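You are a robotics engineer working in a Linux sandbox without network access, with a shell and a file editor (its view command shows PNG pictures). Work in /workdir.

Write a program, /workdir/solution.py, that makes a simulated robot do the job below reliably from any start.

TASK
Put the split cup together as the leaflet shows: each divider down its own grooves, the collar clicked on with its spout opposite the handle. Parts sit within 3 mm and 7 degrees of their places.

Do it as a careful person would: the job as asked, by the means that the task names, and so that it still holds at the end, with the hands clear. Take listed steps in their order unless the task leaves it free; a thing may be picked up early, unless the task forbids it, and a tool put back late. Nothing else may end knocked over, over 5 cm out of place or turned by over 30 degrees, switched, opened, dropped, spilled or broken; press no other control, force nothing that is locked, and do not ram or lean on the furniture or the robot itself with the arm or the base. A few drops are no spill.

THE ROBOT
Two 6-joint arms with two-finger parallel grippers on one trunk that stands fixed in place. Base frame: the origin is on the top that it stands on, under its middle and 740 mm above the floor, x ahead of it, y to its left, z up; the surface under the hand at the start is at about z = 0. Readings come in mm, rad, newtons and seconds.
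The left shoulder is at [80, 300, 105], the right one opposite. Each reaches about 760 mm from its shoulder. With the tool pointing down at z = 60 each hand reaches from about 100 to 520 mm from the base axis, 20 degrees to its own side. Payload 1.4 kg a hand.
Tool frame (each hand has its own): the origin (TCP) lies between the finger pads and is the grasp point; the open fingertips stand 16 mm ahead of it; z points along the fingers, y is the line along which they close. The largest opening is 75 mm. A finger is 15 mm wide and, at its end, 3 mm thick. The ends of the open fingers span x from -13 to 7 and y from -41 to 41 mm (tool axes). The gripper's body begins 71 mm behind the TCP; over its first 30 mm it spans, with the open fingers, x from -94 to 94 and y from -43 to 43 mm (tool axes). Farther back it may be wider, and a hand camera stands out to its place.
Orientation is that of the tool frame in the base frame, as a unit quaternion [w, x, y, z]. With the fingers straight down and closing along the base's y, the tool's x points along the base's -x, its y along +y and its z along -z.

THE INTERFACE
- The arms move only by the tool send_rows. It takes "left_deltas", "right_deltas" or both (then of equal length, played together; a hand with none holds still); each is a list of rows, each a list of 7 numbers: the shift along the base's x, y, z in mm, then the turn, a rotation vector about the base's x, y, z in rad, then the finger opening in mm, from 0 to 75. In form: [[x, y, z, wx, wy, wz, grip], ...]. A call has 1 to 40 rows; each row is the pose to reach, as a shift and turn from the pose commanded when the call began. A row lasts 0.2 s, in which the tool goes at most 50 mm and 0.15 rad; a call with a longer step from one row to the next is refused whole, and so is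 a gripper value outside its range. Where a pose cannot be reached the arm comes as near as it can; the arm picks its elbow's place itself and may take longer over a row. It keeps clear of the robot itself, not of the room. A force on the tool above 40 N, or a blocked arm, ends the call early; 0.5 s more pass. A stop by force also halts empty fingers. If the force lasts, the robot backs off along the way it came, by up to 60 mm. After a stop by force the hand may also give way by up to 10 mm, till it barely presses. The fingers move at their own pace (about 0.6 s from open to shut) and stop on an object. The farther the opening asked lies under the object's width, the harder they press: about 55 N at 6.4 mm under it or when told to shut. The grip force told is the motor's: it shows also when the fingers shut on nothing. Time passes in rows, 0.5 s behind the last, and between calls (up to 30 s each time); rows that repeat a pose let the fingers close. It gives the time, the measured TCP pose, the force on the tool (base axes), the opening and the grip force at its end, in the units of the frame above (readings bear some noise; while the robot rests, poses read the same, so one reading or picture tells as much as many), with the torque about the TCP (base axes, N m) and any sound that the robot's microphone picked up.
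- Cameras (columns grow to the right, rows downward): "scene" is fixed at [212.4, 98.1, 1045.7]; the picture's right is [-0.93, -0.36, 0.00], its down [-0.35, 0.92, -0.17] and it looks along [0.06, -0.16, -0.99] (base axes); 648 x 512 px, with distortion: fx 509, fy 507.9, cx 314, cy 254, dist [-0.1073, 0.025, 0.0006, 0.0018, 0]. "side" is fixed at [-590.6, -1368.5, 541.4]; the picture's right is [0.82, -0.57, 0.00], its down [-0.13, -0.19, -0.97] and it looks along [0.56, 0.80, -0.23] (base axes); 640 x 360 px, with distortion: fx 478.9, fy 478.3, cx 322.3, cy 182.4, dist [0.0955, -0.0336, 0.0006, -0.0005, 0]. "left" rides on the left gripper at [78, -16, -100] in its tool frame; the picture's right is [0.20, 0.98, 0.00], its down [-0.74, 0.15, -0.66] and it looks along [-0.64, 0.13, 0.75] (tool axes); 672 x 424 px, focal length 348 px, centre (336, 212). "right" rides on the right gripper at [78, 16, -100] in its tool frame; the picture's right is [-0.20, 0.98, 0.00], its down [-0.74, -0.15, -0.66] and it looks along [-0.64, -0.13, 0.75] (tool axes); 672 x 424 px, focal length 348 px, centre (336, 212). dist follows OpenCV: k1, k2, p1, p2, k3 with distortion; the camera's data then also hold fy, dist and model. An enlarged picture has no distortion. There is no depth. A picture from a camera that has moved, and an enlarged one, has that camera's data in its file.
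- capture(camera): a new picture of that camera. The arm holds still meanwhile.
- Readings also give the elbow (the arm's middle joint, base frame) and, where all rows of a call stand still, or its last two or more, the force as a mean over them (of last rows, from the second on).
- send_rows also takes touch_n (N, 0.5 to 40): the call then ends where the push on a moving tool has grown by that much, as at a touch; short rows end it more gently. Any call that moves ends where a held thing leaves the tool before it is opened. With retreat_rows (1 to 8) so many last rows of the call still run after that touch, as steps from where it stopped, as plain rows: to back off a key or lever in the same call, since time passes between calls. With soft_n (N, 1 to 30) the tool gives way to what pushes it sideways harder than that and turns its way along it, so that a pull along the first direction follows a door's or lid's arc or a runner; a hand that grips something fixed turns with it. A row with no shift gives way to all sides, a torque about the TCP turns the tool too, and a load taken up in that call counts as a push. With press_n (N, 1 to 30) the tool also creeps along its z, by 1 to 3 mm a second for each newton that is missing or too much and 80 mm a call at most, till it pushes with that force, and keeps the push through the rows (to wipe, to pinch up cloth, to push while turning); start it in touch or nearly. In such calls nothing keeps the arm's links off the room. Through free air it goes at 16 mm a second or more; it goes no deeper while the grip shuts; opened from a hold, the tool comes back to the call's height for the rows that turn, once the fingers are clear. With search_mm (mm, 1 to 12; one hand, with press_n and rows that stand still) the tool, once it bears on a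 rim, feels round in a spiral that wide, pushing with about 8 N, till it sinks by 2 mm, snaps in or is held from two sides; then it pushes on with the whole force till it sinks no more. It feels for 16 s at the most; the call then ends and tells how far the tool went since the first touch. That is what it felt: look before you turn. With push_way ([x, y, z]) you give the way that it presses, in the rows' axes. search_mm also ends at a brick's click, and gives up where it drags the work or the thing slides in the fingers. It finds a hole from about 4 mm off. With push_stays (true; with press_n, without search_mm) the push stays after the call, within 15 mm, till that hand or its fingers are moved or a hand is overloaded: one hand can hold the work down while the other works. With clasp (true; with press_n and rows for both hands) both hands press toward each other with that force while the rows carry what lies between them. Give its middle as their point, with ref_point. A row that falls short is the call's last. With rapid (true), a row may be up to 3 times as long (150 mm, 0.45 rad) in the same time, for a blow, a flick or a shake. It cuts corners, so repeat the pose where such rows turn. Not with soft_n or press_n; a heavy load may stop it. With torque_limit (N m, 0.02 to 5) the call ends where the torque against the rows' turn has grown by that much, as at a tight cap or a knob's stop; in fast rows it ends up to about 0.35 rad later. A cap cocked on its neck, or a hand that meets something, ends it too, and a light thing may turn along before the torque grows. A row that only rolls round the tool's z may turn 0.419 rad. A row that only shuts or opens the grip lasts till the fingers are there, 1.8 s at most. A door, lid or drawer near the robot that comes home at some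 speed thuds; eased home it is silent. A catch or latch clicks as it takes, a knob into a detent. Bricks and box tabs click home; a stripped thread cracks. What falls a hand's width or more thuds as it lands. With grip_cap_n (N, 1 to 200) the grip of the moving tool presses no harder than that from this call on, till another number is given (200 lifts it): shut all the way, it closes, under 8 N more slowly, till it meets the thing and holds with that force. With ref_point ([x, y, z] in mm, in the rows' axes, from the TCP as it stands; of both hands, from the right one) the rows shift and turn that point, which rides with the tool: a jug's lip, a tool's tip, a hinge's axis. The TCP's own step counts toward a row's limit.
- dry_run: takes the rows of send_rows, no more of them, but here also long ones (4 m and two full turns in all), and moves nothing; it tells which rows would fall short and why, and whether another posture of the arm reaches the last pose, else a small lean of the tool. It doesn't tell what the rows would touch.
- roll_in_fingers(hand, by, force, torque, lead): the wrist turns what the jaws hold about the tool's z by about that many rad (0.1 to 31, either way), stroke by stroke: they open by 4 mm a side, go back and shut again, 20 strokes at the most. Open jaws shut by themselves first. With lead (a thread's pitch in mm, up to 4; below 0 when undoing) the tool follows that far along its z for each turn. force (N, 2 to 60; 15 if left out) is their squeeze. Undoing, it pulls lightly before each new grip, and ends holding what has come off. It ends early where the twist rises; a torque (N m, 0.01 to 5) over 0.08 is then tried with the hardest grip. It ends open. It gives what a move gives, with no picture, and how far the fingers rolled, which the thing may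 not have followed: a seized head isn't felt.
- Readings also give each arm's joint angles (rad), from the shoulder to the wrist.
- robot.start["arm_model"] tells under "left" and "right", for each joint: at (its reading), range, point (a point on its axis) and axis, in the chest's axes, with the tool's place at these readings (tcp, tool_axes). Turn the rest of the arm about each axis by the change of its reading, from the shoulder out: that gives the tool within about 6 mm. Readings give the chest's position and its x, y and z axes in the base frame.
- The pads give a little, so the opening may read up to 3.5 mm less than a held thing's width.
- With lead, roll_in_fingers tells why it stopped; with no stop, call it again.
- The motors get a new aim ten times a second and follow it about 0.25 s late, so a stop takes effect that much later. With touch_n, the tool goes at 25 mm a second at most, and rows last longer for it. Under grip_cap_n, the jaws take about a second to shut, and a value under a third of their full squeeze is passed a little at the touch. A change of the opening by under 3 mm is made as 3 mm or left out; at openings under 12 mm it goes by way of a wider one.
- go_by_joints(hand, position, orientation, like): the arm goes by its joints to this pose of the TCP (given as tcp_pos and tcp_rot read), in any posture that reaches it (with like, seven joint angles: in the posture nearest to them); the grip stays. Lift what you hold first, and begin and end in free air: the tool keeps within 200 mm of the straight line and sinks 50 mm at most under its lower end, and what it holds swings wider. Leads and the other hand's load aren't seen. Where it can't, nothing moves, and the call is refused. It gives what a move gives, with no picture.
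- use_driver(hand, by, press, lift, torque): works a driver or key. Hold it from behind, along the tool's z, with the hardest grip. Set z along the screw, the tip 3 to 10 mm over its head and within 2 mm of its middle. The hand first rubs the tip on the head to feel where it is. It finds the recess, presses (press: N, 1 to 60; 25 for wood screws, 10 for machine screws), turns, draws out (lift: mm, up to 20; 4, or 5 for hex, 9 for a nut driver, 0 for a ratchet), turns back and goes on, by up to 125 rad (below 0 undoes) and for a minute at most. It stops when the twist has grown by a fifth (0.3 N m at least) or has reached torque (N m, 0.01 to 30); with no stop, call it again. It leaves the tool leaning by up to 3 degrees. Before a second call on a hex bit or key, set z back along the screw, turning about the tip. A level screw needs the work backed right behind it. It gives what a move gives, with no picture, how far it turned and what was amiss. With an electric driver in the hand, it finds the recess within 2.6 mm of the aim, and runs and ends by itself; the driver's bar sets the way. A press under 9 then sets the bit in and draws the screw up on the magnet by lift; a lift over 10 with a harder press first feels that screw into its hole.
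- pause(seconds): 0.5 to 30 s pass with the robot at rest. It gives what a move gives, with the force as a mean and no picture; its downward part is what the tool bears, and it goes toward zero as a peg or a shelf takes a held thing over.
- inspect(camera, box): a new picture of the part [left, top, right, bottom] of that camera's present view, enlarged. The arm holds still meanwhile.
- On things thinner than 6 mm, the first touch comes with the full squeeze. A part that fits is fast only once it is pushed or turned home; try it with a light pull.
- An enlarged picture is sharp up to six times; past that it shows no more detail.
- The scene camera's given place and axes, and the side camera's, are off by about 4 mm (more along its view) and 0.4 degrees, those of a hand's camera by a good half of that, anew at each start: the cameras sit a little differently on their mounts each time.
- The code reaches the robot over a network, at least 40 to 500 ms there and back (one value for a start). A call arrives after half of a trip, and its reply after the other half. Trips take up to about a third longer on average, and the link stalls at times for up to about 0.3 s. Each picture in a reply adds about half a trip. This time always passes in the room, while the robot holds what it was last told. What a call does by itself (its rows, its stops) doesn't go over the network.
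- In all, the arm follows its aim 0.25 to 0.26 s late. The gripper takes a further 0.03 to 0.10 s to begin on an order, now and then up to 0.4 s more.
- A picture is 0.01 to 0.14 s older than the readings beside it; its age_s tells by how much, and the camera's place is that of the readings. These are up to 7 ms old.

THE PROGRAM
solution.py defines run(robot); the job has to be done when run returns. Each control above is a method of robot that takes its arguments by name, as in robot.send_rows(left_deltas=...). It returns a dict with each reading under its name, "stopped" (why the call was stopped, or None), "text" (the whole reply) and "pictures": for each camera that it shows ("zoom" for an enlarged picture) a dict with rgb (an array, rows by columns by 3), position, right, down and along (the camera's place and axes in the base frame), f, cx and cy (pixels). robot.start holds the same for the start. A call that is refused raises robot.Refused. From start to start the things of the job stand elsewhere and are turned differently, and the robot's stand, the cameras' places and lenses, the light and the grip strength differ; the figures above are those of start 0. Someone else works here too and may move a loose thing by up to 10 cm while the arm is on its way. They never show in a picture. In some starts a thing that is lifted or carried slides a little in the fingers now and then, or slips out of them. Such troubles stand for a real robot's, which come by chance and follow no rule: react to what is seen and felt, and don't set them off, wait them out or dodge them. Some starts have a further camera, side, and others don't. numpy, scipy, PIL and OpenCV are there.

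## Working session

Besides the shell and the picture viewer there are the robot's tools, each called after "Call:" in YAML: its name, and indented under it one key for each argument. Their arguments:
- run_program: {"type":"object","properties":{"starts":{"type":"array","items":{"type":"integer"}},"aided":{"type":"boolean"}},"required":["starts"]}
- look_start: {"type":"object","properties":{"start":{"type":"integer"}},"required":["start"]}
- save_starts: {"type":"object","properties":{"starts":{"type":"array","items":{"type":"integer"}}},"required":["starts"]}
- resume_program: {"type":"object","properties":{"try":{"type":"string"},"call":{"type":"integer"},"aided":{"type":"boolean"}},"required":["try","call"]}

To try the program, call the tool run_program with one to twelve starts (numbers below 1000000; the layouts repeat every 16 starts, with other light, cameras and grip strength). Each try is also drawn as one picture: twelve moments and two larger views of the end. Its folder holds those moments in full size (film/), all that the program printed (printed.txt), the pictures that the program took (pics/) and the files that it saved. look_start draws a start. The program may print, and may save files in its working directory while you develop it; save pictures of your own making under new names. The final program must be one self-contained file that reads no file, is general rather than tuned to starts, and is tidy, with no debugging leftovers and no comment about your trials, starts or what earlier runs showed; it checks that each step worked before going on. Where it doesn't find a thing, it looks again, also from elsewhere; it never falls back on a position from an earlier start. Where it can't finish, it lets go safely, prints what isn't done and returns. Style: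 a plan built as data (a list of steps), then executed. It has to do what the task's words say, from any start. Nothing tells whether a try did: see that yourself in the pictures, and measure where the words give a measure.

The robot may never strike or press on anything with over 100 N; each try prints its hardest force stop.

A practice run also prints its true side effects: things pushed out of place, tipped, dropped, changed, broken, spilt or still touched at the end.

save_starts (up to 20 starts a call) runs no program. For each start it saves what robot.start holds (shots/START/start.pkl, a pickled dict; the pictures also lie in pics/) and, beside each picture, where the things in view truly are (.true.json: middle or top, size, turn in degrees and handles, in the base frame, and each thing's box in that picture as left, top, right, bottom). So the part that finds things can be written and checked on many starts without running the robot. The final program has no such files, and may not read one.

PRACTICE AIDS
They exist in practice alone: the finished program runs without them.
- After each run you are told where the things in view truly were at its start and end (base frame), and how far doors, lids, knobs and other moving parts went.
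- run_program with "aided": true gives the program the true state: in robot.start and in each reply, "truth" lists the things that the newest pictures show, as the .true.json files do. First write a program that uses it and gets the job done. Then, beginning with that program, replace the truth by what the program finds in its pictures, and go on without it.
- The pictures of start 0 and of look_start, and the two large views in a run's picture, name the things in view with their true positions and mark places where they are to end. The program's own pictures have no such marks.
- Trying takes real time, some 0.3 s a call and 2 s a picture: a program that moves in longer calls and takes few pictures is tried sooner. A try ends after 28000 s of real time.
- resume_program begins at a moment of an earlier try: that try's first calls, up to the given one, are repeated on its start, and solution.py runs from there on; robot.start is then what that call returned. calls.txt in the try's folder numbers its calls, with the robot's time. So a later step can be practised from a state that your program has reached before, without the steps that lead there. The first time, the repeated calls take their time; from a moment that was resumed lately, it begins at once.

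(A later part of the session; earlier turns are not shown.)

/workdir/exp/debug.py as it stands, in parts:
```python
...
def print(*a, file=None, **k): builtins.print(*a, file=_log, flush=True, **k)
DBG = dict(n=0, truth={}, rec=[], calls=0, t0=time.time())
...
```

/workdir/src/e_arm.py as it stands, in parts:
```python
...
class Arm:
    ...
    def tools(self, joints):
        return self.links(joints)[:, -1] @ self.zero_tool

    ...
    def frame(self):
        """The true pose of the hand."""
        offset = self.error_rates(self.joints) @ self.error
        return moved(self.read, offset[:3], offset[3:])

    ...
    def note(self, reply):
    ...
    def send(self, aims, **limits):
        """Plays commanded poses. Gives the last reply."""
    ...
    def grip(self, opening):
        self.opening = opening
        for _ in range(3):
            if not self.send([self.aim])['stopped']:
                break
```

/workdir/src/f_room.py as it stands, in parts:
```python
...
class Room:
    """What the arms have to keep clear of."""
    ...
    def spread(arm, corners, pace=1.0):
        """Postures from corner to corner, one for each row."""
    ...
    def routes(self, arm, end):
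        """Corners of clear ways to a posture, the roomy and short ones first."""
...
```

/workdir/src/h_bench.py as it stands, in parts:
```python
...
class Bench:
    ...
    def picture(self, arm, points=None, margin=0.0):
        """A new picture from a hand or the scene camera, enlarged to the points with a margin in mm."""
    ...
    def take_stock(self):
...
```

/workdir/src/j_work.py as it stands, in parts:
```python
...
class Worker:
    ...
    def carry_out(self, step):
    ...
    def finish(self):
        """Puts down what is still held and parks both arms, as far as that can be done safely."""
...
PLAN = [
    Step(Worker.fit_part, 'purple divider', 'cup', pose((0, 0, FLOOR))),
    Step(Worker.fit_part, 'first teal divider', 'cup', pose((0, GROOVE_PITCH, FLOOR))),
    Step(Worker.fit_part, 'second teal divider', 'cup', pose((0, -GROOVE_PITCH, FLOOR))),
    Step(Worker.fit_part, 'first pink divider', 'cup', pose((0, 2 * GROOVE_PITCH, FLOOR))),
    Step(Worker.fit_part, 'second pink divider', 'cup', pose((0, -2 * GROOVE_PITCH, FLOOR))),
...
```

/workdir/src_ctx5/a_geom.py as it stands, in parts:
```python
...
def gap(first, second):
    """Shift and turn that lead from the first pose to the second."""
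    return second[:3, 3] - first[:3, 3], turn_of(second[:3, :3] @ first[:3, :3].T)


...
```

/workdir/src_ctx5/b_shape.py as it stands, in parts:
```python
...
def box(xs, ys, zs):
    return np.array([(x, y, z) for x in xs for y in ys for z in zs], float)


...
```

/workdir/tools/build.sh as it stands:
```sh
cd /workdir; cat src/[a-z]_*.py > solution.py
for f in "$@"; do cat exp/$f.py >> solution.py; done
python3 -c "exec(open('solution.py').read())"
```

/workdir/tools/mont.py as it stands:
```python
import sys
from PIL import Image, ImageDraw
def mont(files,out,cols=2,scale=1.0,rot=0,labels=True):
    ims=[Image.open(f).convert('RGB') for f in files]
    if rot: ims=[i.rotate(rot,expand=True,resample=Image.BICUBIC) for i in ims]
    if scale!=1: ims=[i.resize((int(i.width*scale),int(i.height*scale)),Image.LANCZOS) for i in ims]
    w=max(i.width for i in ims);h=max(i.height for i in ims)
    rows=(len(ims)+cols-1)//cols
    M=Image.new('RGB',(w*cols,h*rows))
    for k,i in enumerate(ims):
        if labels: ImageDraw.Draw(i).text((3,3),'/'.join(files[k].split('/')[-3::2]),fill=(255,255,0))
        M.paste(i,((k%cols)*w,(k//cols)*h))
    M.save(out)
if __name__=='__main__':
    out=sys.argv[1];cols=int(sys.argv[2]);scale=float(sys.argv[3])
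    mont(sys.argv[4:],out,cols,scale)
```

```bash
cd /workdir && cut -c1-200 runs/028_start40/log.txt | head -70
```

```text
Trying again: test.
  #66 travel left -> [187.8 435.9 214.2] off [1.7 0.4 1.1] 
  #68 travel right -> [ 116.1 -478.2  205.9] off [0.9 1.3 3.5] 
#69 find leaflet True last share 0.89 [619.3  17.3   0. ] y-86.0 t[0. 0.]
#70 find collar True last share 0.82 [ 461.7 -321.5    0. ] y48.7 t[ 0. -0.]
#71 find handle True last share 0.77 [ 199.9 -408.3   -0. ] y164.8 t[-0. -0.]
#72 find cup True last share 0.86 [335.7 -58.8  -0. ] y-90.2 t[-0. -0.]
#73 find second teal divider True last share 0.90 [517.6 -30.1   1.5] y-91.5 t[-57.3   1.5]
#73 ===== STEP 2 fit_part second teal divider
#73 t=243 CHOOSE second teal divider: right lee 8 w 30 pitch 90 bearing 90 final False to [126.9 115.6   1.4] y20.0 t[ 19.6 -53.8]
  #75 travel right -> [424.3 -30.7  67.2] off [ 1.3  2.9 -0.8] 
  #76 right sees second teal divider share 0.86 hand off [1.2 3.6 1. ] [-0.8 -0.6 -0.3]
  #86 travel right -> [159.6  30.6  42.2] off [ 1.2 -1.2  1.3] 
  #90 travel left -> [187.8 435.9 214.2] off [1.7 0.4 1.1] 
  #92 travel right -> [ 124.1 -477.3  210.6] off [-1.9  1.8 -1.5] 
#95 find second teal divider True last share 0.81 [121.8 119.4   1.4] y20.5 t[ 20.1 -53.7]
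#95 t=344 CHOOSE second teal divider: left lee 11 w 30 pitch 70 bearing -90 final True to [318.7 -58.7   5.2] y89.8 t[-0. -0.]
  #97 travel left -> [162.7  -3.8 100.2] off [4.2 2.9 1.5] 
  #98 left sees second teal divider share 0.85 hand off [ 0.2  3.7 -4.5] [ 0.4 -0.6  0.4]
  #100 left sees second teal divider share 0.85 hand off [-0.5 -0.6  0. ] [ 0.3 -0.2 -0.2]
  #107 travel right -> [ 266.9 -204.6  168.6] off [-0.4  2.7  1.7] 
  #108 right sees cup share 0.70 hand off [-0.9  3.   2.2] [0.7 0.5 0.3]
  #110 travel left -> [302.9 -57.2 209.5] off [1.1 0.3 4.8] 
  #110 travel right -> [ 266.1 -201.7  170.8] off [-0.4  2.7  1.7] 
  held second tea x1 share 0.80 tool-in-part [  3.2  13.9 102.1] pitch 70.3 w 29.0 F [-0.6 -5.5  1.5] REL [  4.3 -19.6 107.4] y-179.6 t[-1.6  0.4] ERR [ 0.7 -0.2 -0.1] yaw 0.4 tilts 2,0
    #113 at 96: aside 1.5 above 1.8 [ 2.8 -0.7]
  held second tea x1 share 0.82 tool-in-part [  3.4  14.2 102. ] pitch 70.2 w 29.0 F [ 0.6 -4.2 -0.3] REL [ -2.7 -15.9 103.1] y179.9 t[1. 0.] ERR [ 0.1  0.3 -0.4] yaw 0.9 tilts 1,0
    #115 at 96: aside 1.6 above 1.9 [ 2.7 -1.1]
    #116 at 96: aside 1.7 above -0.7 [ 2.  -1.6]
    #117 at 96: aside 0.3 above -0.1 [ 0.1 -0.3]
  held second tea x1 share 0.82 tool-in-part [  3.2  13.9 101.8] pitch 70.3 w 29.0 F [-1.  -3.5  0.6] REL [ -0.5 -17.1 101.2] y179.9 t[0.5 0.2] ERR [ 0.1 -0.5 -0.3] yaw 0.9 tilts 0,0
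    #119 at 96: aside 0.3 above -0.0 [0.5 0.1]
  held second tea x1 share 0.76 tool-in-part [  3.2  13.9 102. ] pitch 70.4 w 29.0 F [-0.7 -4.6  2.3] REL [  0.1 -17.3  80.9] y-179.9 t[-0.4  0.2] ERR [-0.2 -0.2  0.4] yaw 0.1 tilts 0,0
    #122 at 72: aside 0.3 above 3.7 [-0.1  0.3]
  held second tea x1 share 0.75 tool-in-part [  3.6  14.7 101.6] pitch 70.0 w 29.0 F [ 0.2 -0.6  2.5] REL [  1.4 -17.8  76.8] y179.8 t[-0.1 -0.2] ERR [-1.  -1.7 -0.7] yaw -0.2 tilts 0,0
    #125 at 72: aside 1.0 above -0.4 [-1.4  0.8]
    #126 at 1: aside 1.2 above 2.3 [-2.3 -0.2]
  SEATED second teal divider True [ 0.5 -0.4 -0.1] 0.79 ERR [-0.1  0.6 -0.3] yaw 0.0 tilts 0,0
END calls 130 t=501
```

```bash
cd /workdir && grep -n -A3 "#7[0-3]" runs/021_start40/printed.txt | cut -c1-260 | head -20
cat > exp/drop.py <<'EOF'

# ---- practice only: lets each part fall once while it is carried
DROP = dict(todo=set(), rng=None)
_travel = Room.travel
def _travel2(self, arm, end):
    held = [t for t in self.things.values() if t.carrier is arm]
    if held and held[0].name in DROP['todo'] and np.linalg.norm(gap(arm.read, arm.tools(end)[0])[0]) > 100:
        corners = next(self.routes(arm, end), None)
        if corners is not None:
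            DROP['todo'].discard(held[0].name)
            path = self.spread(arm, corners, 0.6); share = DROP['rng'].uniform(0.15, 0.95); k = max(int(len(path) * share), 2)
            aims = [*arm.tools(np.array(path[:k + 3]))][-38:]
            if k + 3 > 38: arm.send([*arm.tools(np.array(path[:k + 3]))][:-38])
            rows = arm.rows(aims)
            for row in rows[arm.side + '_deltas'][-3:]: row[6] = min(arm.width + 14, 75)
            try: rep = arm.robot.send_rows(**rows)
            except arm.robot.Refused as e: print('refused', e); return _travel(self, arm, end)
            arm.note(rep); arm.aim = aims[-1]
            print(f"#{DBG['calls']} DROP {held[0].name} at {share:.2f} {held[0].frame[:3, 3]}")
            arm.robot.pause(seconds=1.5)
            arm.grip(0)
    return _travel(self, arm, end)
Room.travel = _travel2
_regroup = Worker.regroup
def _regroup2(self):
    try: _regroup(self)
    finally:
        v = self.bench.picture(None, box((150, 650), (-450, 300), (0,)), 0); cv2.imwrite(f"top{v.call:03d}.jpg", v.rgb[:, :, ::-1])
        T = DBG['truth']; T = T.get('things', []) if isinstance(T, dict) else T
        print('  TRUTH', [(t['name'].replace(' ', '')[:8], [int(x) for x in t['centre']], t['tilt']) for t in T if t['tilt'] > 4 and 'leaf' not in t['name']])
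Worker.regroup = _regroup2
def _run(robot):
    DROP['rng'] = np.random.default_rng(int(abs(robot.start['pictures']['scene']['position'][0]) * 1000))
    worker = Worker(Bench(robot)); worker.bench.take_stock()
    steps = [PLAN[k] for k in DROP_STEPS]
    DROP['todo'] = {s.part for s in steps}
    for step in steps:
        try: worker.carry_out(step); print('RESULT', step.part, 'ok')
        except Trouble as t:
            print('RESULT', step.part, 'FAILED', t); worker.finish()
            if step.part == 'collar': break
DROP_STEPS = (0, 3, 5, 6, 7, 8)
ATTEMPTS = 4
EOF
sh tools/build.sh debug drop
```

```text
53:  #70 travel right -> [ 218.7 -143.5  186.9] off [-0. -0. -0.] 
54:   #73 !! heard: thud / stopped in row 22 (left hand): the held thing left the tool; the commanded pose is now the measured one
55:  #73 travel left -> [381.4  -0.1 403.8] off [ -61.4  -54.1 -181.9] the fingers are empty
56-Trying again: the fingers are empty.
57-Traceback (most recent call last):
58-  File "solution.py", line 1549, in carry_out
```

Call:
run_program:
  starts: [0,1,4,8,19,21]
  aided: true

```text
start 0: the program ran to its end; ended at 676 s after 659 calls; force stops 0; side effects: none; picture: runs/029_start0/film.png
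truly, at the start (base frame, mm): purple divider middle [399.0, 180.0, 62.0], turned -90.0 degrees; teal divider middle [357.0, 180.0, 62.0], turned -90.0 degrees; teal divider middle [441.0, 180.0, 62.0], turned -90.0 degrees; pink divider middle [273.0, 180.0, 62.0], turned -90.0 degrees; pink divider middle [315.0, 180.0, 62.0], turned -90.0 degrees; black handle middle [428.0, -196.0, 32.0], turned -55.0 degrees; flow comb middle [278.0, -350.0, 24.0], turned 0.0 degrees; spout collar middle [524.0, -347.0, 14.0], turned -130.0 degrees; split cup middle [338.0, -52.0, 48.0], turned -90.0 degrees; cup leaflet middle [652.0, 13.0, 133.0], turned -90.0 degrees
truly, at the end (base frame, mm): purple divider middle [344.0, -65.0, 59.0], turned -96.0 degrees; teal divider middle [357.0, 180.0, 62.0], turned -90.0 degrees; teal divider middle [441.0, 180.0, 62.0], turned -90.0 degrees; pink divider middle [378.0, -67.0, 59.0], turned -96.0 degrees; pink divider middle [315.0, 180.0, 62.0], turned -90.0 degrees; black handle middle [311.0, 70.0, 11.0], turned -5.0 degrees; flow comb middle [338.0, -126.0, 115.0], turned -95.0 degrees; spout collar middle [342.0, -75.0, 99.0], turned -96.0 degrees; split cup middle [344.0, -56.0, 48.0], turned -96.0 degrees; cup leaflet middle [652.0, 13.0, 133.0], turned -90.0 degrees

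start 1: the program ran to its end; ended at 840 s after 1144 calls; force stops 0; side effects: sc handle on the floor; picture: runs/029_start1/film.png
truly, at the start (base frame, mm): purple divider middle [225.0, 56.0, 62.0], turned -45.0 degrees; teal divider middle [196.0, 26.0, 62.0], turned -45.0 degrees; teal divider middle [255.0, 85.0, 62.0], turned -45.0 degrees; pink divider middle [136.0, -34.0, 62.0], turned -45.0 degrees; pink divider middle [166.0, -4.0, 62.0], turned -45.0 degrees; black handle middle [266.0, -409.0, 32.0], turned -154.0 degrees; flow comb middle [515.0, -404.0, 24.0], turned 45.0 degrees; spout collar middle [662.0, -343.0, 14.0], turned 96.0 degrees; cup leaflet middle [536.0, 67.0, 133.0], turned -46.0 degrees; split cup middle [347.0, -152.0, 48.0], turned -45.0 degrees
truly, at the end (base frame, mm): purple divider middle [170.0, -133.0, 16.0], turned 88.0 degrees; teal divider middle [198.0, 28.0, 62.0], turned -45.0 degrees; teal divider middle [255.0, 85.0, 62.0], turned -45.0 degrees; pink divider middle [136.0, -34.0, 62.0], turned -45.0 degrees; pink divider middle [377.0, -133.0, 59.0], turned -47.0 degrees; black handle middle [-51.0, -1005.0, -729.0], turned 9.0 degrees; flow comb middle [515.0, -404.0, 24.0], turned 45.0 degrees; spout collar middle [619.0, -354.0, 14.0], turned 100.0 degrees; split cup middle [347.0, -150.0, 48.0], turned -47.0 degrees

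start 4: the program ran to its end; ended at 857 s after 841 calls; force stops 0; side effects: none; picture: runs/029_start4/film.png
truly, at the start (base frame, mm): purple divider middle [399.0, 180.0, 62.0], turned -90.0 degrees; teal divider middle [357.0, 180.0, 62.0], turned -90.0 degrees; teal divider middle [441.0, 180.0, 62.0], turned -90.0 degrees; pink divider middle [273.0, 180.0, 62.0], turned -90.0 degrees; pink divider middle [315.0, 180.0, 62.0], turned -90.0 degrees; black handle middle [317.0, -167.0, 32.0], turned -66.0 degrees; flow comb middle [278.0, -350.0, 24.0], turned 0.0 degrees; spout collar middle [453.0, -368.0, 14.0], turned 177.0 degrees; split cup middle [338.0, -52.0, 48.0], turned -90.0 degrees; cup leaflet middle [593.0, 32.0, 133.0], turned -92.0 degrees
truly, at the end (base frame, mm): purple divider middle [321.0, 56.0, 13.0], turned -90.0 degrees; teal divider middle [357.0, 180.0, 62.0], turned -90.0 degrees; teal divider middle [441.0, 180.0, 62.0], turned -90.0 degrees; pink divider middle [273.0, 180.0, 62.0], turned -90.0 degrees; pink divider middle [201.0, 361.0, 2.0], turned 53.0 degrees; black handle middle [328.0, -245.0, 11.0], turned -25.0 degrees; flow comb middle [319.0, -166.0, 3.0], turned 137.0 degrees; spout collar middle [338.0, -71.0, 99.0], turned -90.0 degrees

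start 8: the program ran to its end; ended at 437 s after 348 calls; force stops 0; side effects: none; picture: runs/029_start8/film.png
truly, at the start (base frame, mm): purple divider middle [399.0, 180.0, 62.0], turned -90.0 degrees; teal divider middle [357.0, 180.0, 62.0], turned -90.0 degrees; teal divider middle [441.0, 180.0, 62.0], turned -90.0 degrees; pink divider middle [273.0, 180.0, 62.0], turned -90.0 degrees; pink divider middle [315.0, 180.0, 62.0], turned -90.0 degrees; black handle middle [199.0, -410.0, 32.0], turned 164.0 degrees; flow comb middle [278.0, -350.0, 24.0], turned 0.0 degrees; spout collar middle [468.0, -314.0, 14.0], turned 49.0 degrees; split cup middle [338.0, -52.0, 48.0], turned -90.0 degrees; cup leaflet middle [617.0, 16.0, 133.0], turned -86.0 degrees
truly, at the end (base frame, mm): purple divider middle [340.0, -61.0, 59.0], turned 89.0 degrees; teal divider middle [357.0, 180.0, 62.0], turned -90.0 degrees; teal divider middle [441.0, 180.0, 62.0], turned -90.0 degrees; pink divider middle [273.0, 180.0, 62.0], turned -90.0 degrees; pink divider middle [241.0, -135.0, 34.0], turned 162.0 degrees; black handle middle [496.0, -202.0, 11.0], turned -51.0 degrees; flow comb middle [278.0, -350.0, 24.0], turned 0.0 degrees; spout collar middle [467.0, -317.0, 14.0], turned 49.0 degrees; split cup middle [340.0, -55.0, 48.0], turned -91.0 degrees
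R_AREA)
cv2.error: OpenCV(4.12.0) /io/opencv/modules/imgproc/src/resize.cpp:4214: error: (-215:Assertion failed) !dsize.empty() in function 'resize'

start 19: the program ran to its end; ended at 788 s after 609 calls; force stops 0; side effects: none; picture: runs/029_start19/film.png
truly, at the start (base frame, mm): purple divider middle [399.0, 180.0, 62.0], turned -90.0 degrees; teal divider middle [357.0, 180.0, 62.0], turned -90.0 degrees; teal divider middle [441.0, 180.0, 62.0], turned -90.0 degrees; pink divider middle [273.0, 180.0, 62.0], turned -90.0 degrees; pink divider middle [315.0, 180.0, 62.0], turned -90.0 degrees; black handle middle [469.0, -151.0, 32.0], turned 88.0 degrees; flow comb middle [278.0, -350.0, 24.0], turned 0.0 degrees; spout collar middle [405.0, -330.0, 14.0], turned 118.0 degrees; split cup middle [338.0, -52.0, 48.0], turned -90.0 degrees; cup leaflet middle [645.0, -54.0, 133.0], turned -88.0 degrees
truly, at the end (base frame, mm): purple divider middle [169.0, -30.0, 2.0], turned 164.0 degrees; teal divider middle [357.0, 180.0, 62.0], turned -90.0 degrees; teal divider middle [441.0, 180.0, 62.0], turned -90.0 degrees; pink divider middle [374.0, -60.0, 59.0], turned 87.0 degrees; pink divider middle [315.0, 180.0, 62.0], turned -90.0 degrees; black handle middle [344.0, 23.0, 51.0], turned -92.0 degrees; flow comb middle [278.0, -350.0, 24.0], turned 0.0 degrees; spout collar middle [469.0, -151.0, 10.0], turned -160.0 degrees

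start 21: the program ran to its end; ended at 770 s after 795 calls; force stops 0; side effects: none; picture: runs/029_start21/film.png
truly, at the start (base frame, mm): purple divider middle [399.0, 180.0, 62.0], turned -90.0 degrees; teal divider middle [357.0, 180.0, 62.0], turned -90.0 degrees; teal divider middle [441.0, 180.0, 62.0], turned -90.0 degrees; pink divider middle [273.0, 180.0, 62.0], turned -90.0 degrees; pink divider middle [315.0, 180.0, 62.0], turned -90.0 degrees; black handle middle [278.0, -160.0, 32.0], turned 37.0 degrees; flow comb middle [278.0, -350.0, 24.0], turned 0.0 degrees; spout collar middle [388.0, -265.0, 14.0], turned 88.0 degrees; split cup middle [338.0, -52.0, 48.0], turned -90.0 degrees; cup leaflet middle [611.0, -27.0, 133.0], turned -91.0 degrees
truly, at the end (base frame, mm): purple divider middle [370.0, 47.0, 12.0], turned -94.0 degrees; teal divider middle [357.0, 180.0, 62.0], turned -90.0 degrees; teal divider middle [441.0, 180.0, 62.0], turned -90.0 degrees; pink divider middle [146.0, 252.0, 2.0], turned 49.0 degrees; pink divider middle [315.0, 180.0, 62.0], turned -90.0 degrees; black handle middle [349.0, -170.0, 11.0], turned -71.0 degrees; flow comb middle [278.0, -350.0, 24.0], turned 0.0 degrees; spout collar middle [429.0, -197.0, 29.0], turned 158.0 degrees
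```

```bash
cd /workdir; for d in runs/029_*; do echo == $d; grep "DROP\|RESULT\|TRUTH\|Trying\|Error\|!!" $d/log.txt | uniq | cut -c1-170; done
```

```text
== runs/029_start0
#22 DROP purple divider at 0.26 [398.6 128.6 108.3]
Trying again: the fingers are empty.
  TRUTH []
RESULT purple divider ok
#125 DROP first pink divider at 0.41 [200.9 228.6 112. ]
Trying again: the fingers are empty.
  TRUTH [('pinkdivi', [242, 278, 2], 90)]
Trying again: there is no clear way for the left arm.
  TRUTH [('pinkdivi', [180, 416, 169], 45)]
RESULT first pink divider ok
   #199 !! heard: thud
#199 DROP handle at 0.71 [278.1  70.  138.9]
Trying again: the fingers are empty.
  TRUTH [('blackhan', [311, 70, 11], 90)]
Trying again: neither arm can take the handle to its place.
  TRUTH [('blackhan', [311, 70, 11], 90)]
Trying again: neither arm can take the handle to its place.
  TRUTH [('blackhan', [311, 70, 11], 90)]
RESULT handle FAILED neither arm can take the handle to its place
Trying again: the collar is not where it was.
  TRUTH [('blackhan', [311, 70, 11], 90)]
   #480 !! heard: thud
#480 DROP collar at 0.25 [ 491.8 -310.2  131.6]
Trying again: the fingers are empty.
  TRUTH [('blackhan', [311, 70, 11], 90)]
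RESULT collar ok
   #557 !! heard: snap
RESULT collar ok
   #572 !! heard: thud
#572 DROP comb at 0.72 [ 348.  -143.5  186.3]
Trying again: the fingers are empty.
  TRUTH [('blackhan', [311, 70, 11], 90), ('flowcomb', [277, -191, 3], 90)]
RESULT comb ok
== runs/029_start1
#33 DROP purple divider at 0.79 [ 337.7 -137.6  126.9]
Trying again: the fingers are empty.
  TRUTH [('purpledi', [170, -133, 16], 90)]
Trying again: neither arm can take the purple divider to its place.
  TRUTH [('purpledi', [170, -133, 16], 90)]
Trying again: neither arm can take the purple divider to its place.
  TRUTH [('purpledi', [170, -133, 16], 90)]
RESULT purple divider FAILED neither arm can take the purple divider to its place
   #137 !! heard: thud
#137 DROP first pink divider at 0.88 [ 400.8 -137.2  166.7]
Trying again: the fingers are empty.
  TRUTH [('purpledi', [170, -133, 16], 90), ('pinkdivi', [508, -195, 2], 90)]
Trying again: the first pink divider does not go in.
  TRUTH [('purpledi', [170, -133, 16], 90), ('pinkdivi', [103, -466, 162], 32)]
Trying again: the first pink divider cannot be lined up.
  TRUTH [('purpledi', [170, -133, 16], 90), ('pinkdivi', [104, -462, 161], 33)]
RESULT first pink divider ok
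Trying again: the right arm cannot reach there.
   #446 !! heard: thud, thud
#446 DROP handle at 0.78 [ 127.9 -491.1  141.1]
  TRUTH [('purpledi', [170, -133, 16], 90), ('blackhan', [-51, -1005, -729], 90)]
Trying again: the fingers are empty.
  TRUTH [('purpledi', [170, -133, 16], 90), ('blackhan', [-51, -1005, -729], 90)]
Trying again: the handle is nowhere to be seen.
  TRUTH [('purpledi', [170, -133, 16], 90), ('blackhan', [-51, -1005, -729], 90)]
RESULT handle FAILED the handle is nowhere to be seen
#734 DROP collar at 0.18 [ 554.9 -371.    72.2]
Trying again: the fingers are empty.
  TRUTH [('purpledi', [170, -133, 16], 90), ('blackhan', [-51, -1005, -729], 90)]
Trying again: the handle is nowhere to be seen.
  TRUTH [('purpledi', [170, -133, 16], 90), ('blackhan', [-51, -1005, -729], 90)]
Trying again: the handle is nowhere to be seen.
  TRUTH [('purpledi', [170, -133, 16], 90), ('blackhan', [-51, -1005, -729], 90)]
RESULT collar FAILED the handle is nowhere to be seen
== runs/029_start19
#22 DROP purple divider at 0.62 [346.2   7.2 153.8]
Trying again: the fingers are empty.
  TRUTH [('purpledi', [167, -29, 2], 90)]
   #44 !! 
Trying again: the right arm stopped short: out of reach.
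  TRUTH [('purpledi', [167, -29, 2], 90)]
   #64 !! 
Trying again: the purple divider cannot be lined up.
  TRUTH [('purpledi', [106, -443, 165], 49)]
RESULT purple divider FAILED the purple divider cannot be lined up
   #151 !! heard: thud
#151 DROP first pink divider at 0.76 [312.3  66.5 133.2]
Trying again: the fingers are empty.
  TRUTH [('purpledi', [169, -30, 2], 90), ('pinkdivi', [351, 45, 2], 90)]
RESULT first pink divider ok
   #232 !! heard: thud, thud
#232 DROP handle at 0.85 [212.2  -6.7 115.3]
Trying again: the fingers are empty.
  TRUTH [('purpledi', [169, -30, 2], 90), ('blackhan', [264, 36, 11], 90)]
RESULT handle ok
#429 DROP collar at 0.76 [356.1 -73.6 174.6]
Trying again: the fingers are empty.
  TRUTH [('purpledi', [169, -30, 2], 90), ('blackhan', [344, 23, 51], 179), ('spoutcol', [469, -151, 10], 173)]
Trying again: the collar is nowhere to be seen.
  TRUTH [('purpledi', [169, -30, 2], 90), ('blackhan', [344, 23, 51], 179), ('spoutcol', [469, -151, 10], 173)]
Trying again: the collar is nowhere to be seen.
  TRUTH [('purpledi', [169, -30, 2], 90), ('blackhan', [344, 23, 51], 179), ('spoutcol', [469, -151, 10], 173)]
RESULT collar FAILED the collar is nowhere to be seen
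== runs/029_start21
#22 DROP purple divider at 0.61 [337.6 -34.5 172.9]
Trying again: the fingers are empty.
  TRUTH [('purpledi', [370, 47, 12], 90)]
Trying again: the purple divider is not where it was.
  TRUTH [('purpledi', [370, 47, 12], 90)]
Trying again: the purple divider is not where it was.
  TRUTH [('purpledi', [370, 47, 12], 90)]
RESULT purple divider FAILED the purple divider is not where it was
   #89 !! heard: thud
#89 DROP first pink divider at 0.50 [183.4 151.8 126.5]
Trying again: the fingers are empty.
  TRUTH [('purpledi', [370, 47, 12], 90), ('pinkdivi', [146, 252, 2], 90)]
Trying again: neither arm can take the first pink divider to its place.
  TRUTH [('purpledi', [370, 47, 12], 90), ('pinkdivi', [146, 252, 2], 90)]
Trying again: neither arm can take the first pink divider to its place.
  TRUTH [('purpledi', [370, 47, 12], 90), ('pinkdivi', [146, 252, 2], 90)]
RESULT first pink divider FAILED neither arm can take the first pink divider to its place
   #175 !! heard: thud
#175 DROP handle at 0.45 [ 335.1 -155.8  138.3]
Trying again: the fingers are empty.
  TRUTH [('purpledi', [370, 47, 12], 90), ('pinkdivi', [146, 252, 2], 90), ('blackhan', [354, -159, 11], 90)]
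Trying again: neither arm can take the handle to its place.
  TRUTH [('purpledi', [370, 47, 12], 90), ('pinkdivi', [146, 252, 2], 90), ('blackhan', [354, -159, 11], 90)]
Trying again: neither arm can take the handle to its place.
  TRUTH [('purpledi', [370, 47, 12], 90), ('pinkdivi', [146, 252, 2], 90), ('blackhan', [354, -159, 11], 90)]
RESULT handle FAILED neither arm can take the handle to its place
   #284 !! heard: thud
#284 DROP collar at 0.53 [ 396.2 -176.8  149.1]
Trying again: the fingers are empty.
  TRUTH [('purpledi', [370, 47, 12], 90), ('pinkdivi', [146, 252, 2], 90), ('blackhan', [349, -170, 11], 90), ('spoutcol', [429, -197, 29], 13)]
Trying again: the collar is nowhere to be seen.
  TRUTH [('purpledi', [370, 47, 12], 90), ('pinkdivi', [146, 252, 2], 90), ('blackhan', [349, -170, 11], 90), ('spoutcol', [429, -197, 29], 13)]
Trying again: the collar is nowhere to be seen.
  TRUTH [('purpledi', [370, 47, 12], 90), ('pinkdivi', [146, 252, 2], 90), ('blackhan', [349, -170, 11], 90), ('spoutcol', [429, -197, 29], 13)]
RESULT collar FAILED the collar is nowhere to be seen
== runs/029_start4
   #22 !! heard: thud
#22 DROP purple divider at 0.46 [362.1  18.6 138.3]
Trying again: the fingers are empty.
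  TRUTH [('purpledi', [319, 61, 4], 91)]
   #45 !! stopped in row 4 (left hand): the force on the tool changed by as much as was asked; the commanded pose now lies on the row's line, as far along as the tool got
Trying again: there is no clear way for the left arm.
  TRUTH [('purpledi', [321, 56, 35], 91)]
Trying again: there is no clear way for the left arm.
  TRUTH [('purpledi', [321, 55, 35], 91)]
RESULT purple divider FAILED there is no clear way for the left arm
Trying again: there is no clear way for the left arm.
  TRUTH [('purpledi', [321, 56, 13], 94)]
Trying again: the first pink divider cannot be made out in the hand.
  TRUTH [('purpledi', [321, 56, 13], 94), ('pinkdivi', [170, 424, 173], 26)]
Trying again: the first pink divider cannot be made out in the hand.
  TRUTH [('purpledi', [321, 56, 13], 94), ('pinkdivi', [170, 424, 173], 27)]
RESULT first pink divider FAILED the first pink divider cannot be made out in the hand
#124 DROP handle at 0.22 [ 284.5 -167.9  109.4]
Trying again: the fingers are empty.
  TRUTH [('purpledi', [321, 56, 13], 94), ('pinkdivi', [169, 423, 173], 27), ('blackhan', [383, -204, 11], 90)]
Trying again: neither arm can take the handle to its place.
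  TRUTH [('purpledi', [321, 56, 13], 94), ('pinkdivi', [169, 423, 171], 27), ('blackhan', [383, -204, 11], 90)]
Trying again: neither arm can take the handle to its place.
  TRUTH [('purpledi', [321, 56, 13], 94), ('pinkdivi', [169, 423, 171], 27), ('blackhan', [383, -204, 11], 90)]
RESULT handle FAILED neither arm can take the handle to its place
   #669 !! heard: thud
   #671 !! heard: thud
#671 DROP collar at 0.35 [ 453.6 -264.9  121.5]
Trying again: the fingers are empty.
  TRUTH [('purpledi', [321, 56, 13], 94), ('pinkdivi', [201, 361, 2], 90), ('blackhan', [383, -204, 11], 90)]
RESULT collar ok
   #731 !! heard: snap
RESULT collar ok
#746 DROP comb at 0.26 [ 306.5 -298.4   87.8]
Trying again: the fingers are empty.
  TRUTH [('purpledi', [321, 56, 13], 94), ('pinkdivi', [201, 361, 2], 90), ('blackhan', [383, -204, 11], 90), ('flowcomb', [326, -175, 3], 90)]
Trying again: the fingers missed the comb.
  TRUTH [('purpledi', [321, 56, 13], 94), ('pinkdivi', [201, 361, 2], 90), ('blackhan', [369, -232, 11], 90), ('flowcomb', [326, -175, 3], 90)]
Trying again: the fingers missed the comb.
  TRUTH [('purpledi', [321, 56, 13], 94), ('pinkdivi', [201, 361, 2], 90), ('blackhan', [328, -245, 11], 90), ('flowcomb', [319, -166, 3], 90)]
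RESULT comb FAILED the comb is not where it was
== runs/029_start8
#22 DROP purple divider at 0.71 [328.4 -37.2 168.3]
Trying again: the fingers are empty.
  TRUTH [('purpledi', [267, 51, 2], 90)]
Trying again: there is no clear way for the left arm.
  TRUTH [('purpledi', [180, 424, 163], 33)]
RESULT purple divider ok
#91 DROP first pink divider at 0.21 [324.2 164.7 140.6]
Trying again: the fingers are empty.
  TRUTH [('pinkdivi', [241, -135, 34], 90)]
Trying again: the fingers missed the first pink divider.
  TRUTH [('pinkdivi', [241, -135, 34], 90)]
Trying again: neither arm can take the first pink divider to its place.
  TRUTH [('pinkdivi', [241, -135, 34], 90)]
RESULT first pink divider FAILED the fingers missed the first pink divider
   #306 !! heard: thud
#306 DROP handle at 0.48 [ 336.7 -243.8  172.1]
Trying again: the fingers are empty.
  TRUTH [('pinkdivi', [241, -135, 34], 90), ('blackhan', [496, -202, 11], 90)]
    try: worker.carry_out(step); print('RESULT', step.part, 'ok')
```

```bash
cd /workdir
F='travel left -> \[ *1[89]\|travel right -> \[ *1[01]\|find leaflet\|find collar\|find handle\|find cup\|dry:\|TRUTH'
sed -n '/DROP purple/,/RESULT purple/p' runs/029_start19/log.txt | grep -v "$F" | cut -c1-190 | head -32; echo; sed -n '/DROP purple/,/RESULT first/p' runs/029_start4/log.txt | grep -v "$F" | cut -c1-190 | head -30; echo;  sed -n '/DROP first/,/RESULT first/p' runs/029_start1/log.txt | grep -v "$F" | cut -c1-190 | awk 'NR<22'
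```

```text
#22 DROP purple divider at 0.62 [346.2   7.2 153.8]
Trying again: the fingers are empty.
#35 find purple divider True last share 0.83 [209.5   2.5   1.4] y-55.8 t[-47.4 -32.2]
#36 ===== STEP 0 fit_part purple divider
#36 t=103 CHOOSE purple divider: right lee 11 w 30 pitch 60 bearing -90 final True to [335.6 -59.8   5.2] y89.9 t[ 0. -0.]
  #39 travel right -> [ 88.1 -80.1  93.2] off [1.1 0.6 1.7] 
  #40 right sees purple divider share 0.75 hand off [17.9 -2.3  1.1] [-3.7  0.4  0. ]
  #42 right sees purple divider share 0.86 hand off [-4.2 -1.4 -2.6] [ 1.  -2.2  0.3]
   #44 !! 
Trying again: the right arm stopped short: out of reach.
#53 find purple divider True last share 0.85 [209.3   2.5   1.4] y-55.6 t[-47.3 -32.4]
#54 ===== STEP 0 fit_part purple divider
#54 t=158 CHOOSE purple divider: right lee 8 w 30 pitch 70 bearing -90 final True to [335.6 -59.8   5.2] y89.9 t[ 0. -0.]
  #58 right sees purple divider share 0.68 hand off [-0.3  2.6  1.3] [-1.9  0.1 -0.4]
  #60 right sees purple divider share 0.80 hand off [-0.6 -3.  -1.6] [ 1.9 -0.2  0.3]
   #64 !! 
  #68 travel left -> [295.5  74.6 196.6] off [ 0.7 -3.3  2.2] 
  #69 left sees cup share 0.73 hand off [1.7 3.9 0.2] [-0.3  0.4 -0.2]
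  #72 travel right -> [319.2 -55.7 210.8] off [ 2.2 -1.9  3.7] 
  #72 travel left -> [297.2  78.5 196.7] off [ 0.7 -3.3  2.2] 
  held purple div x1 share 0.86 tool-in-part [-1.3 15.2 89.8] pitch 70.9 w 28.6 F [-0.3  4.6  2.8] REL [  3.1  -2.5 121.1] y-176.6 t[-5.9  0.9] ERR [-0.7  1.   0.3] yaw 0.4 tilts 6,0
    #75 at 96: aside 3.6 above 0.4 [-6.7  1. ]
  held purple div x1 share 0.85 tool-in-part [-1.9 15.7 89.9] pitch 70.8 w 28.6 F [-0.7  4.7  0.4] REL [  6.3  -0.4 101.4] y-179.2 t[-3.  -0.1] ERR [-0.5  1.  -0.1] yaw -0.2 tilts 3,0
    #77 at 96: aside 3.2 above 0.2 [-6.3  0.4]
    #78 at 96: aside 2.9 above -0.1 [-5.7  0.1]
    #79 at 96: aside 3.4 above -0.5 [-6.5  0.2]
    #80 at 96: aside 3.5 above -0.3 [-6.9 -0.6]
    #81 at 96: aside 3.1 above 0.2 [-5.8  0.6]
    #82 at 96: aside 2.9 above -0.4 [-5.7  0.1]
    #83 at 96: aside 2.8 above -0.7 [-5.3  0.3]
    #84 at 96: aside 3.8 above 0.0 [-7.1  0.9]
    #85 at 96: aside 3.2 above -0.2 [-5.9 -0.9]

#22 DROP purple divider at 0.46 [362.1  18.6 138.3]
Trying again: the fingers are empty.
  #26 travel left -> [179.9 441.4 217.1] off [ 0.3  0.7 -0.9] 
  #28 travel right -> [  97.7 -480.9  212.8] off [-1.3  0.6  1.4] 
#34 find purple divider True last share 0.84 [367.3  61.6   1.5] y-88.1 t[-57.3  -1.9]
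#35 ===== STEP 0 fit_part purple divider
#35 t=103 CHOOSE purple divider: left lee 11 w 30 pitch 60 bearing -90 final True to [332.1 -61.4   5.2] y89.9 t[0. 0.]
  #37 travel left -> [219.7  55.1  94.5] off [2.  1.5 0.3] 
  #38 left sees purple divider share 0.83 hand off [ 3.1 -3.6  6.3] [-3.2  1.5  0.1]
  #40 left sees purple divider share 0.83 hand off [-3.2 -2.1 -1.3] [ 0.2 -0.5 -0.4]
   #45 !! stopped in row 4 (left hand): the force on the tool changed by as much as was asked; the commanded pose now lies on the row's line, as far along as the tool got
  #49 travel right -> [ 297.  -203.7  168.2] off [-2.7  0.4  0.8] 
  #50 right sees cup share 0.73 hand off [ 1.2  0.3 -3.3] [-1.   0.2  1.2]
  #50 travel left -> [265.   57.   54.2] off [  51.6 -116.6  166.5] no clear way
  #52 travel right -> [  99.4 -479.7  212.8] off [-1.2 -3.1  1.1] 
  #52 travel left -> [265.   57.   54.2] off [  51.6 -116.6  166.5] no clear way
Trying again: there is no clear way for the left arm.
  #52 travel left -> [265.   57.   54.2] off [-73.1 374.8 173.8] no clear way
  #52 travel right -> [  99.4 -479.7  212.8] off [-1.2 -3.1  1.1] 
  #52 travel left -> [265.   57.   54.2] off [-73.1 374.8 173.8] no clear way
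Trying again: there is no clear way for the left arm.
  #53 travel left -> [265.   57.   54.2] off [-73.1 374.8 173.8] no clear way
  #53 travel right -> [  99.4 -479.7  212.8] off [-1.2 -3.1  1.1] 
  #53 travel left -> [265.   57.   54.2] off [-73.1 374.8 173.8] no clear way
RESULT purple divider FAILED there is no clear way for the left arm
  #54 travel left -> [265.   57.   54.2] off [ 35.6 300.4   6.8] no clear way
  #54 travel right -> [  99.4 -479.7  212.8] off [-1.2 -3.1  1.1] 
  #54 travel left -> [265.   57.   54.2] off [ 35.6 300.4   6.8] no clear way
The left arm stays where it is: there is no clear way for the left arm.
  #54 travel right -> [  99.4 -479.7  212.8] off [-1.2 -3.1  1.1] 

#137 DROP first pink divider at 0.88 [ 400.8 -137.2  166.7]
Trying again: the fingers are empty.
#170 find purple divider True last share 0.66 [ 113.  -131.5    1.5] y88.8 t[57.3 -1.2]
#173 find first pink divider True last share 0.88 [ 490.9 -144.4    1.4] y17.3 t[ 17.  -54.7]
#174 ===== STEP 3 fit_part first pink divider
#174 t=445 CHOOSE first pink divider: right lee 9 w 30 pitch 70 bearing 90 final False to [ 359.9 -246.     1.4] y0.0 t[  0.  -57.3]
  #176 travel right -> [ 522.8 -255.2   66.1] off [ 2.3  1.1 -1.9] 
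  #177 right sees first pink divider share 0.86 hand off [ 1.9 -1.8  1.5] [ 1.1  0.4 -0.1]
  #184 travel right -> [ 359.  -346.1   47.3] off [0.1 1.  0.4] 
#193 find first pink divider True last share 0.88 [ 357.6 -242.8    1.4] y-0.1 t[ -0.1 -57.3]
#193 t=504 CHOOSE first pink divider: right lee 11 w 30 pitch 60 bearing -90 final True to [ 374.9 -134.5    5.2] y135.0 t[ 0. -0.]
  #195 travel right -> [ 358.4 -368.6   59.6] off [-1.   0.2  0.5] 
  #196 right sees first pink divider share 0.70 hand off [-2.2  2.8  4.3] [-2.8 -1.6  0.3]
  #205 travel left -> [246.6 -47.8 179.3] off [ 1.6 -0.6  1. ] 
  #206 left sees cup share 0.79 hand off [ 1.3 -0.3 -1.8] [-0.4  0.   0.4]
  #209 travel right -> [ 358.2 -145.9  212.8] off [ 2.8 -0.4  1.3] 
  #209 travel left -> [247.9 -48.1 177.5] off [ 1.6 -0.6  1. ] 
  #210 left sees cup share 0.79 thing moved [-0.1  0.7 -0.1] [-0.  0.  0.]
  held first pink x1 share 0.65 tool-in-part [ 14.8  17.9 115.4] pitch 56.3 w 28.7 F [4.1 0.5 2.8] REL [18.  34.8 99. ] y176.8 t[-2.7 -2. ] ERR [ 10.5 -10.9  -4.6] yaw -2.2 tilts 3,0
    #212 at 96: aside 0.3 above 1.5 [0.4 0.3]
  held first pink x1 share 0.68 tool-in-part [ 25.1  16.4 117.6] pitch 55.8 w 28.7 F [1.2 1.  2.3] REL [ 2.  33.2 99.3] y-179.2 t[4. 0.] ERR [ 14.8 -15.9  -9.4] yaw -1.2 tilts 2,0
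```

```bash
cd /workdir && ls runs/029_start4/top* runs/029_start21/top* runs/029_start1/top* | head -40 | tr '\n' ' '; python3 tools/mont.py v/m.png 3 0.8 runs/029_start1/o211.jpg runs/029_start1/o214.jpg runs/029_start19/o074.jpg $(ls runs/029_start21/top* | head -1) $(ls runs/029_start21/top* | tail -1) $(ls runs/029_start19/top* | tail -1)
```

```text
runs/029_start1/top067.jpg runs/029_start1/top095.jpg runs/029_start1/top1009.jpg runs/029_start1/top1144.jpg runs/029_start1/top123.jpg runs/029_start1/top174.jpg runs/029_start1/top327.jpg runs/029_start1/top413.jpg runs/029_start1/top449.jpg runs/029_start1/top586.jpg runs/029_start1/top721.jpg runs/029_start1/top874.jpg runs/029_start21/top039.jpg runs/029_start21/top055.jpg runs/029_start21/top071.jpg runs/029_start21/top117.jpg runs/029_start21/top132.jpg runs/029_start21/top145.jpg runs/029_start21/top211.jpg runs/029_start21/top241.jpg runs/029_start21/top271.jpg runs/029_start21/top458.jpg runs/029_start21/top627.jpg runs/029_start21/top795.jpg runs/029_start4/top035.jpg runs/029_start4/top053.jpg runs/029_start4/top054.jpg runs/029_start4/top062.jpg runs/029_start4/top087.jpg runs/029_start4/top104.jpg runs/029_start4/top141.jpg runs/029_start4/top317.jpg runs/029_start4/top493.jpg runs/029_start4/top688.jpg runs/029_start4/top768.jpg runs/029_start4/top801.jpg runs/029_start4/top834.jpg 
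```

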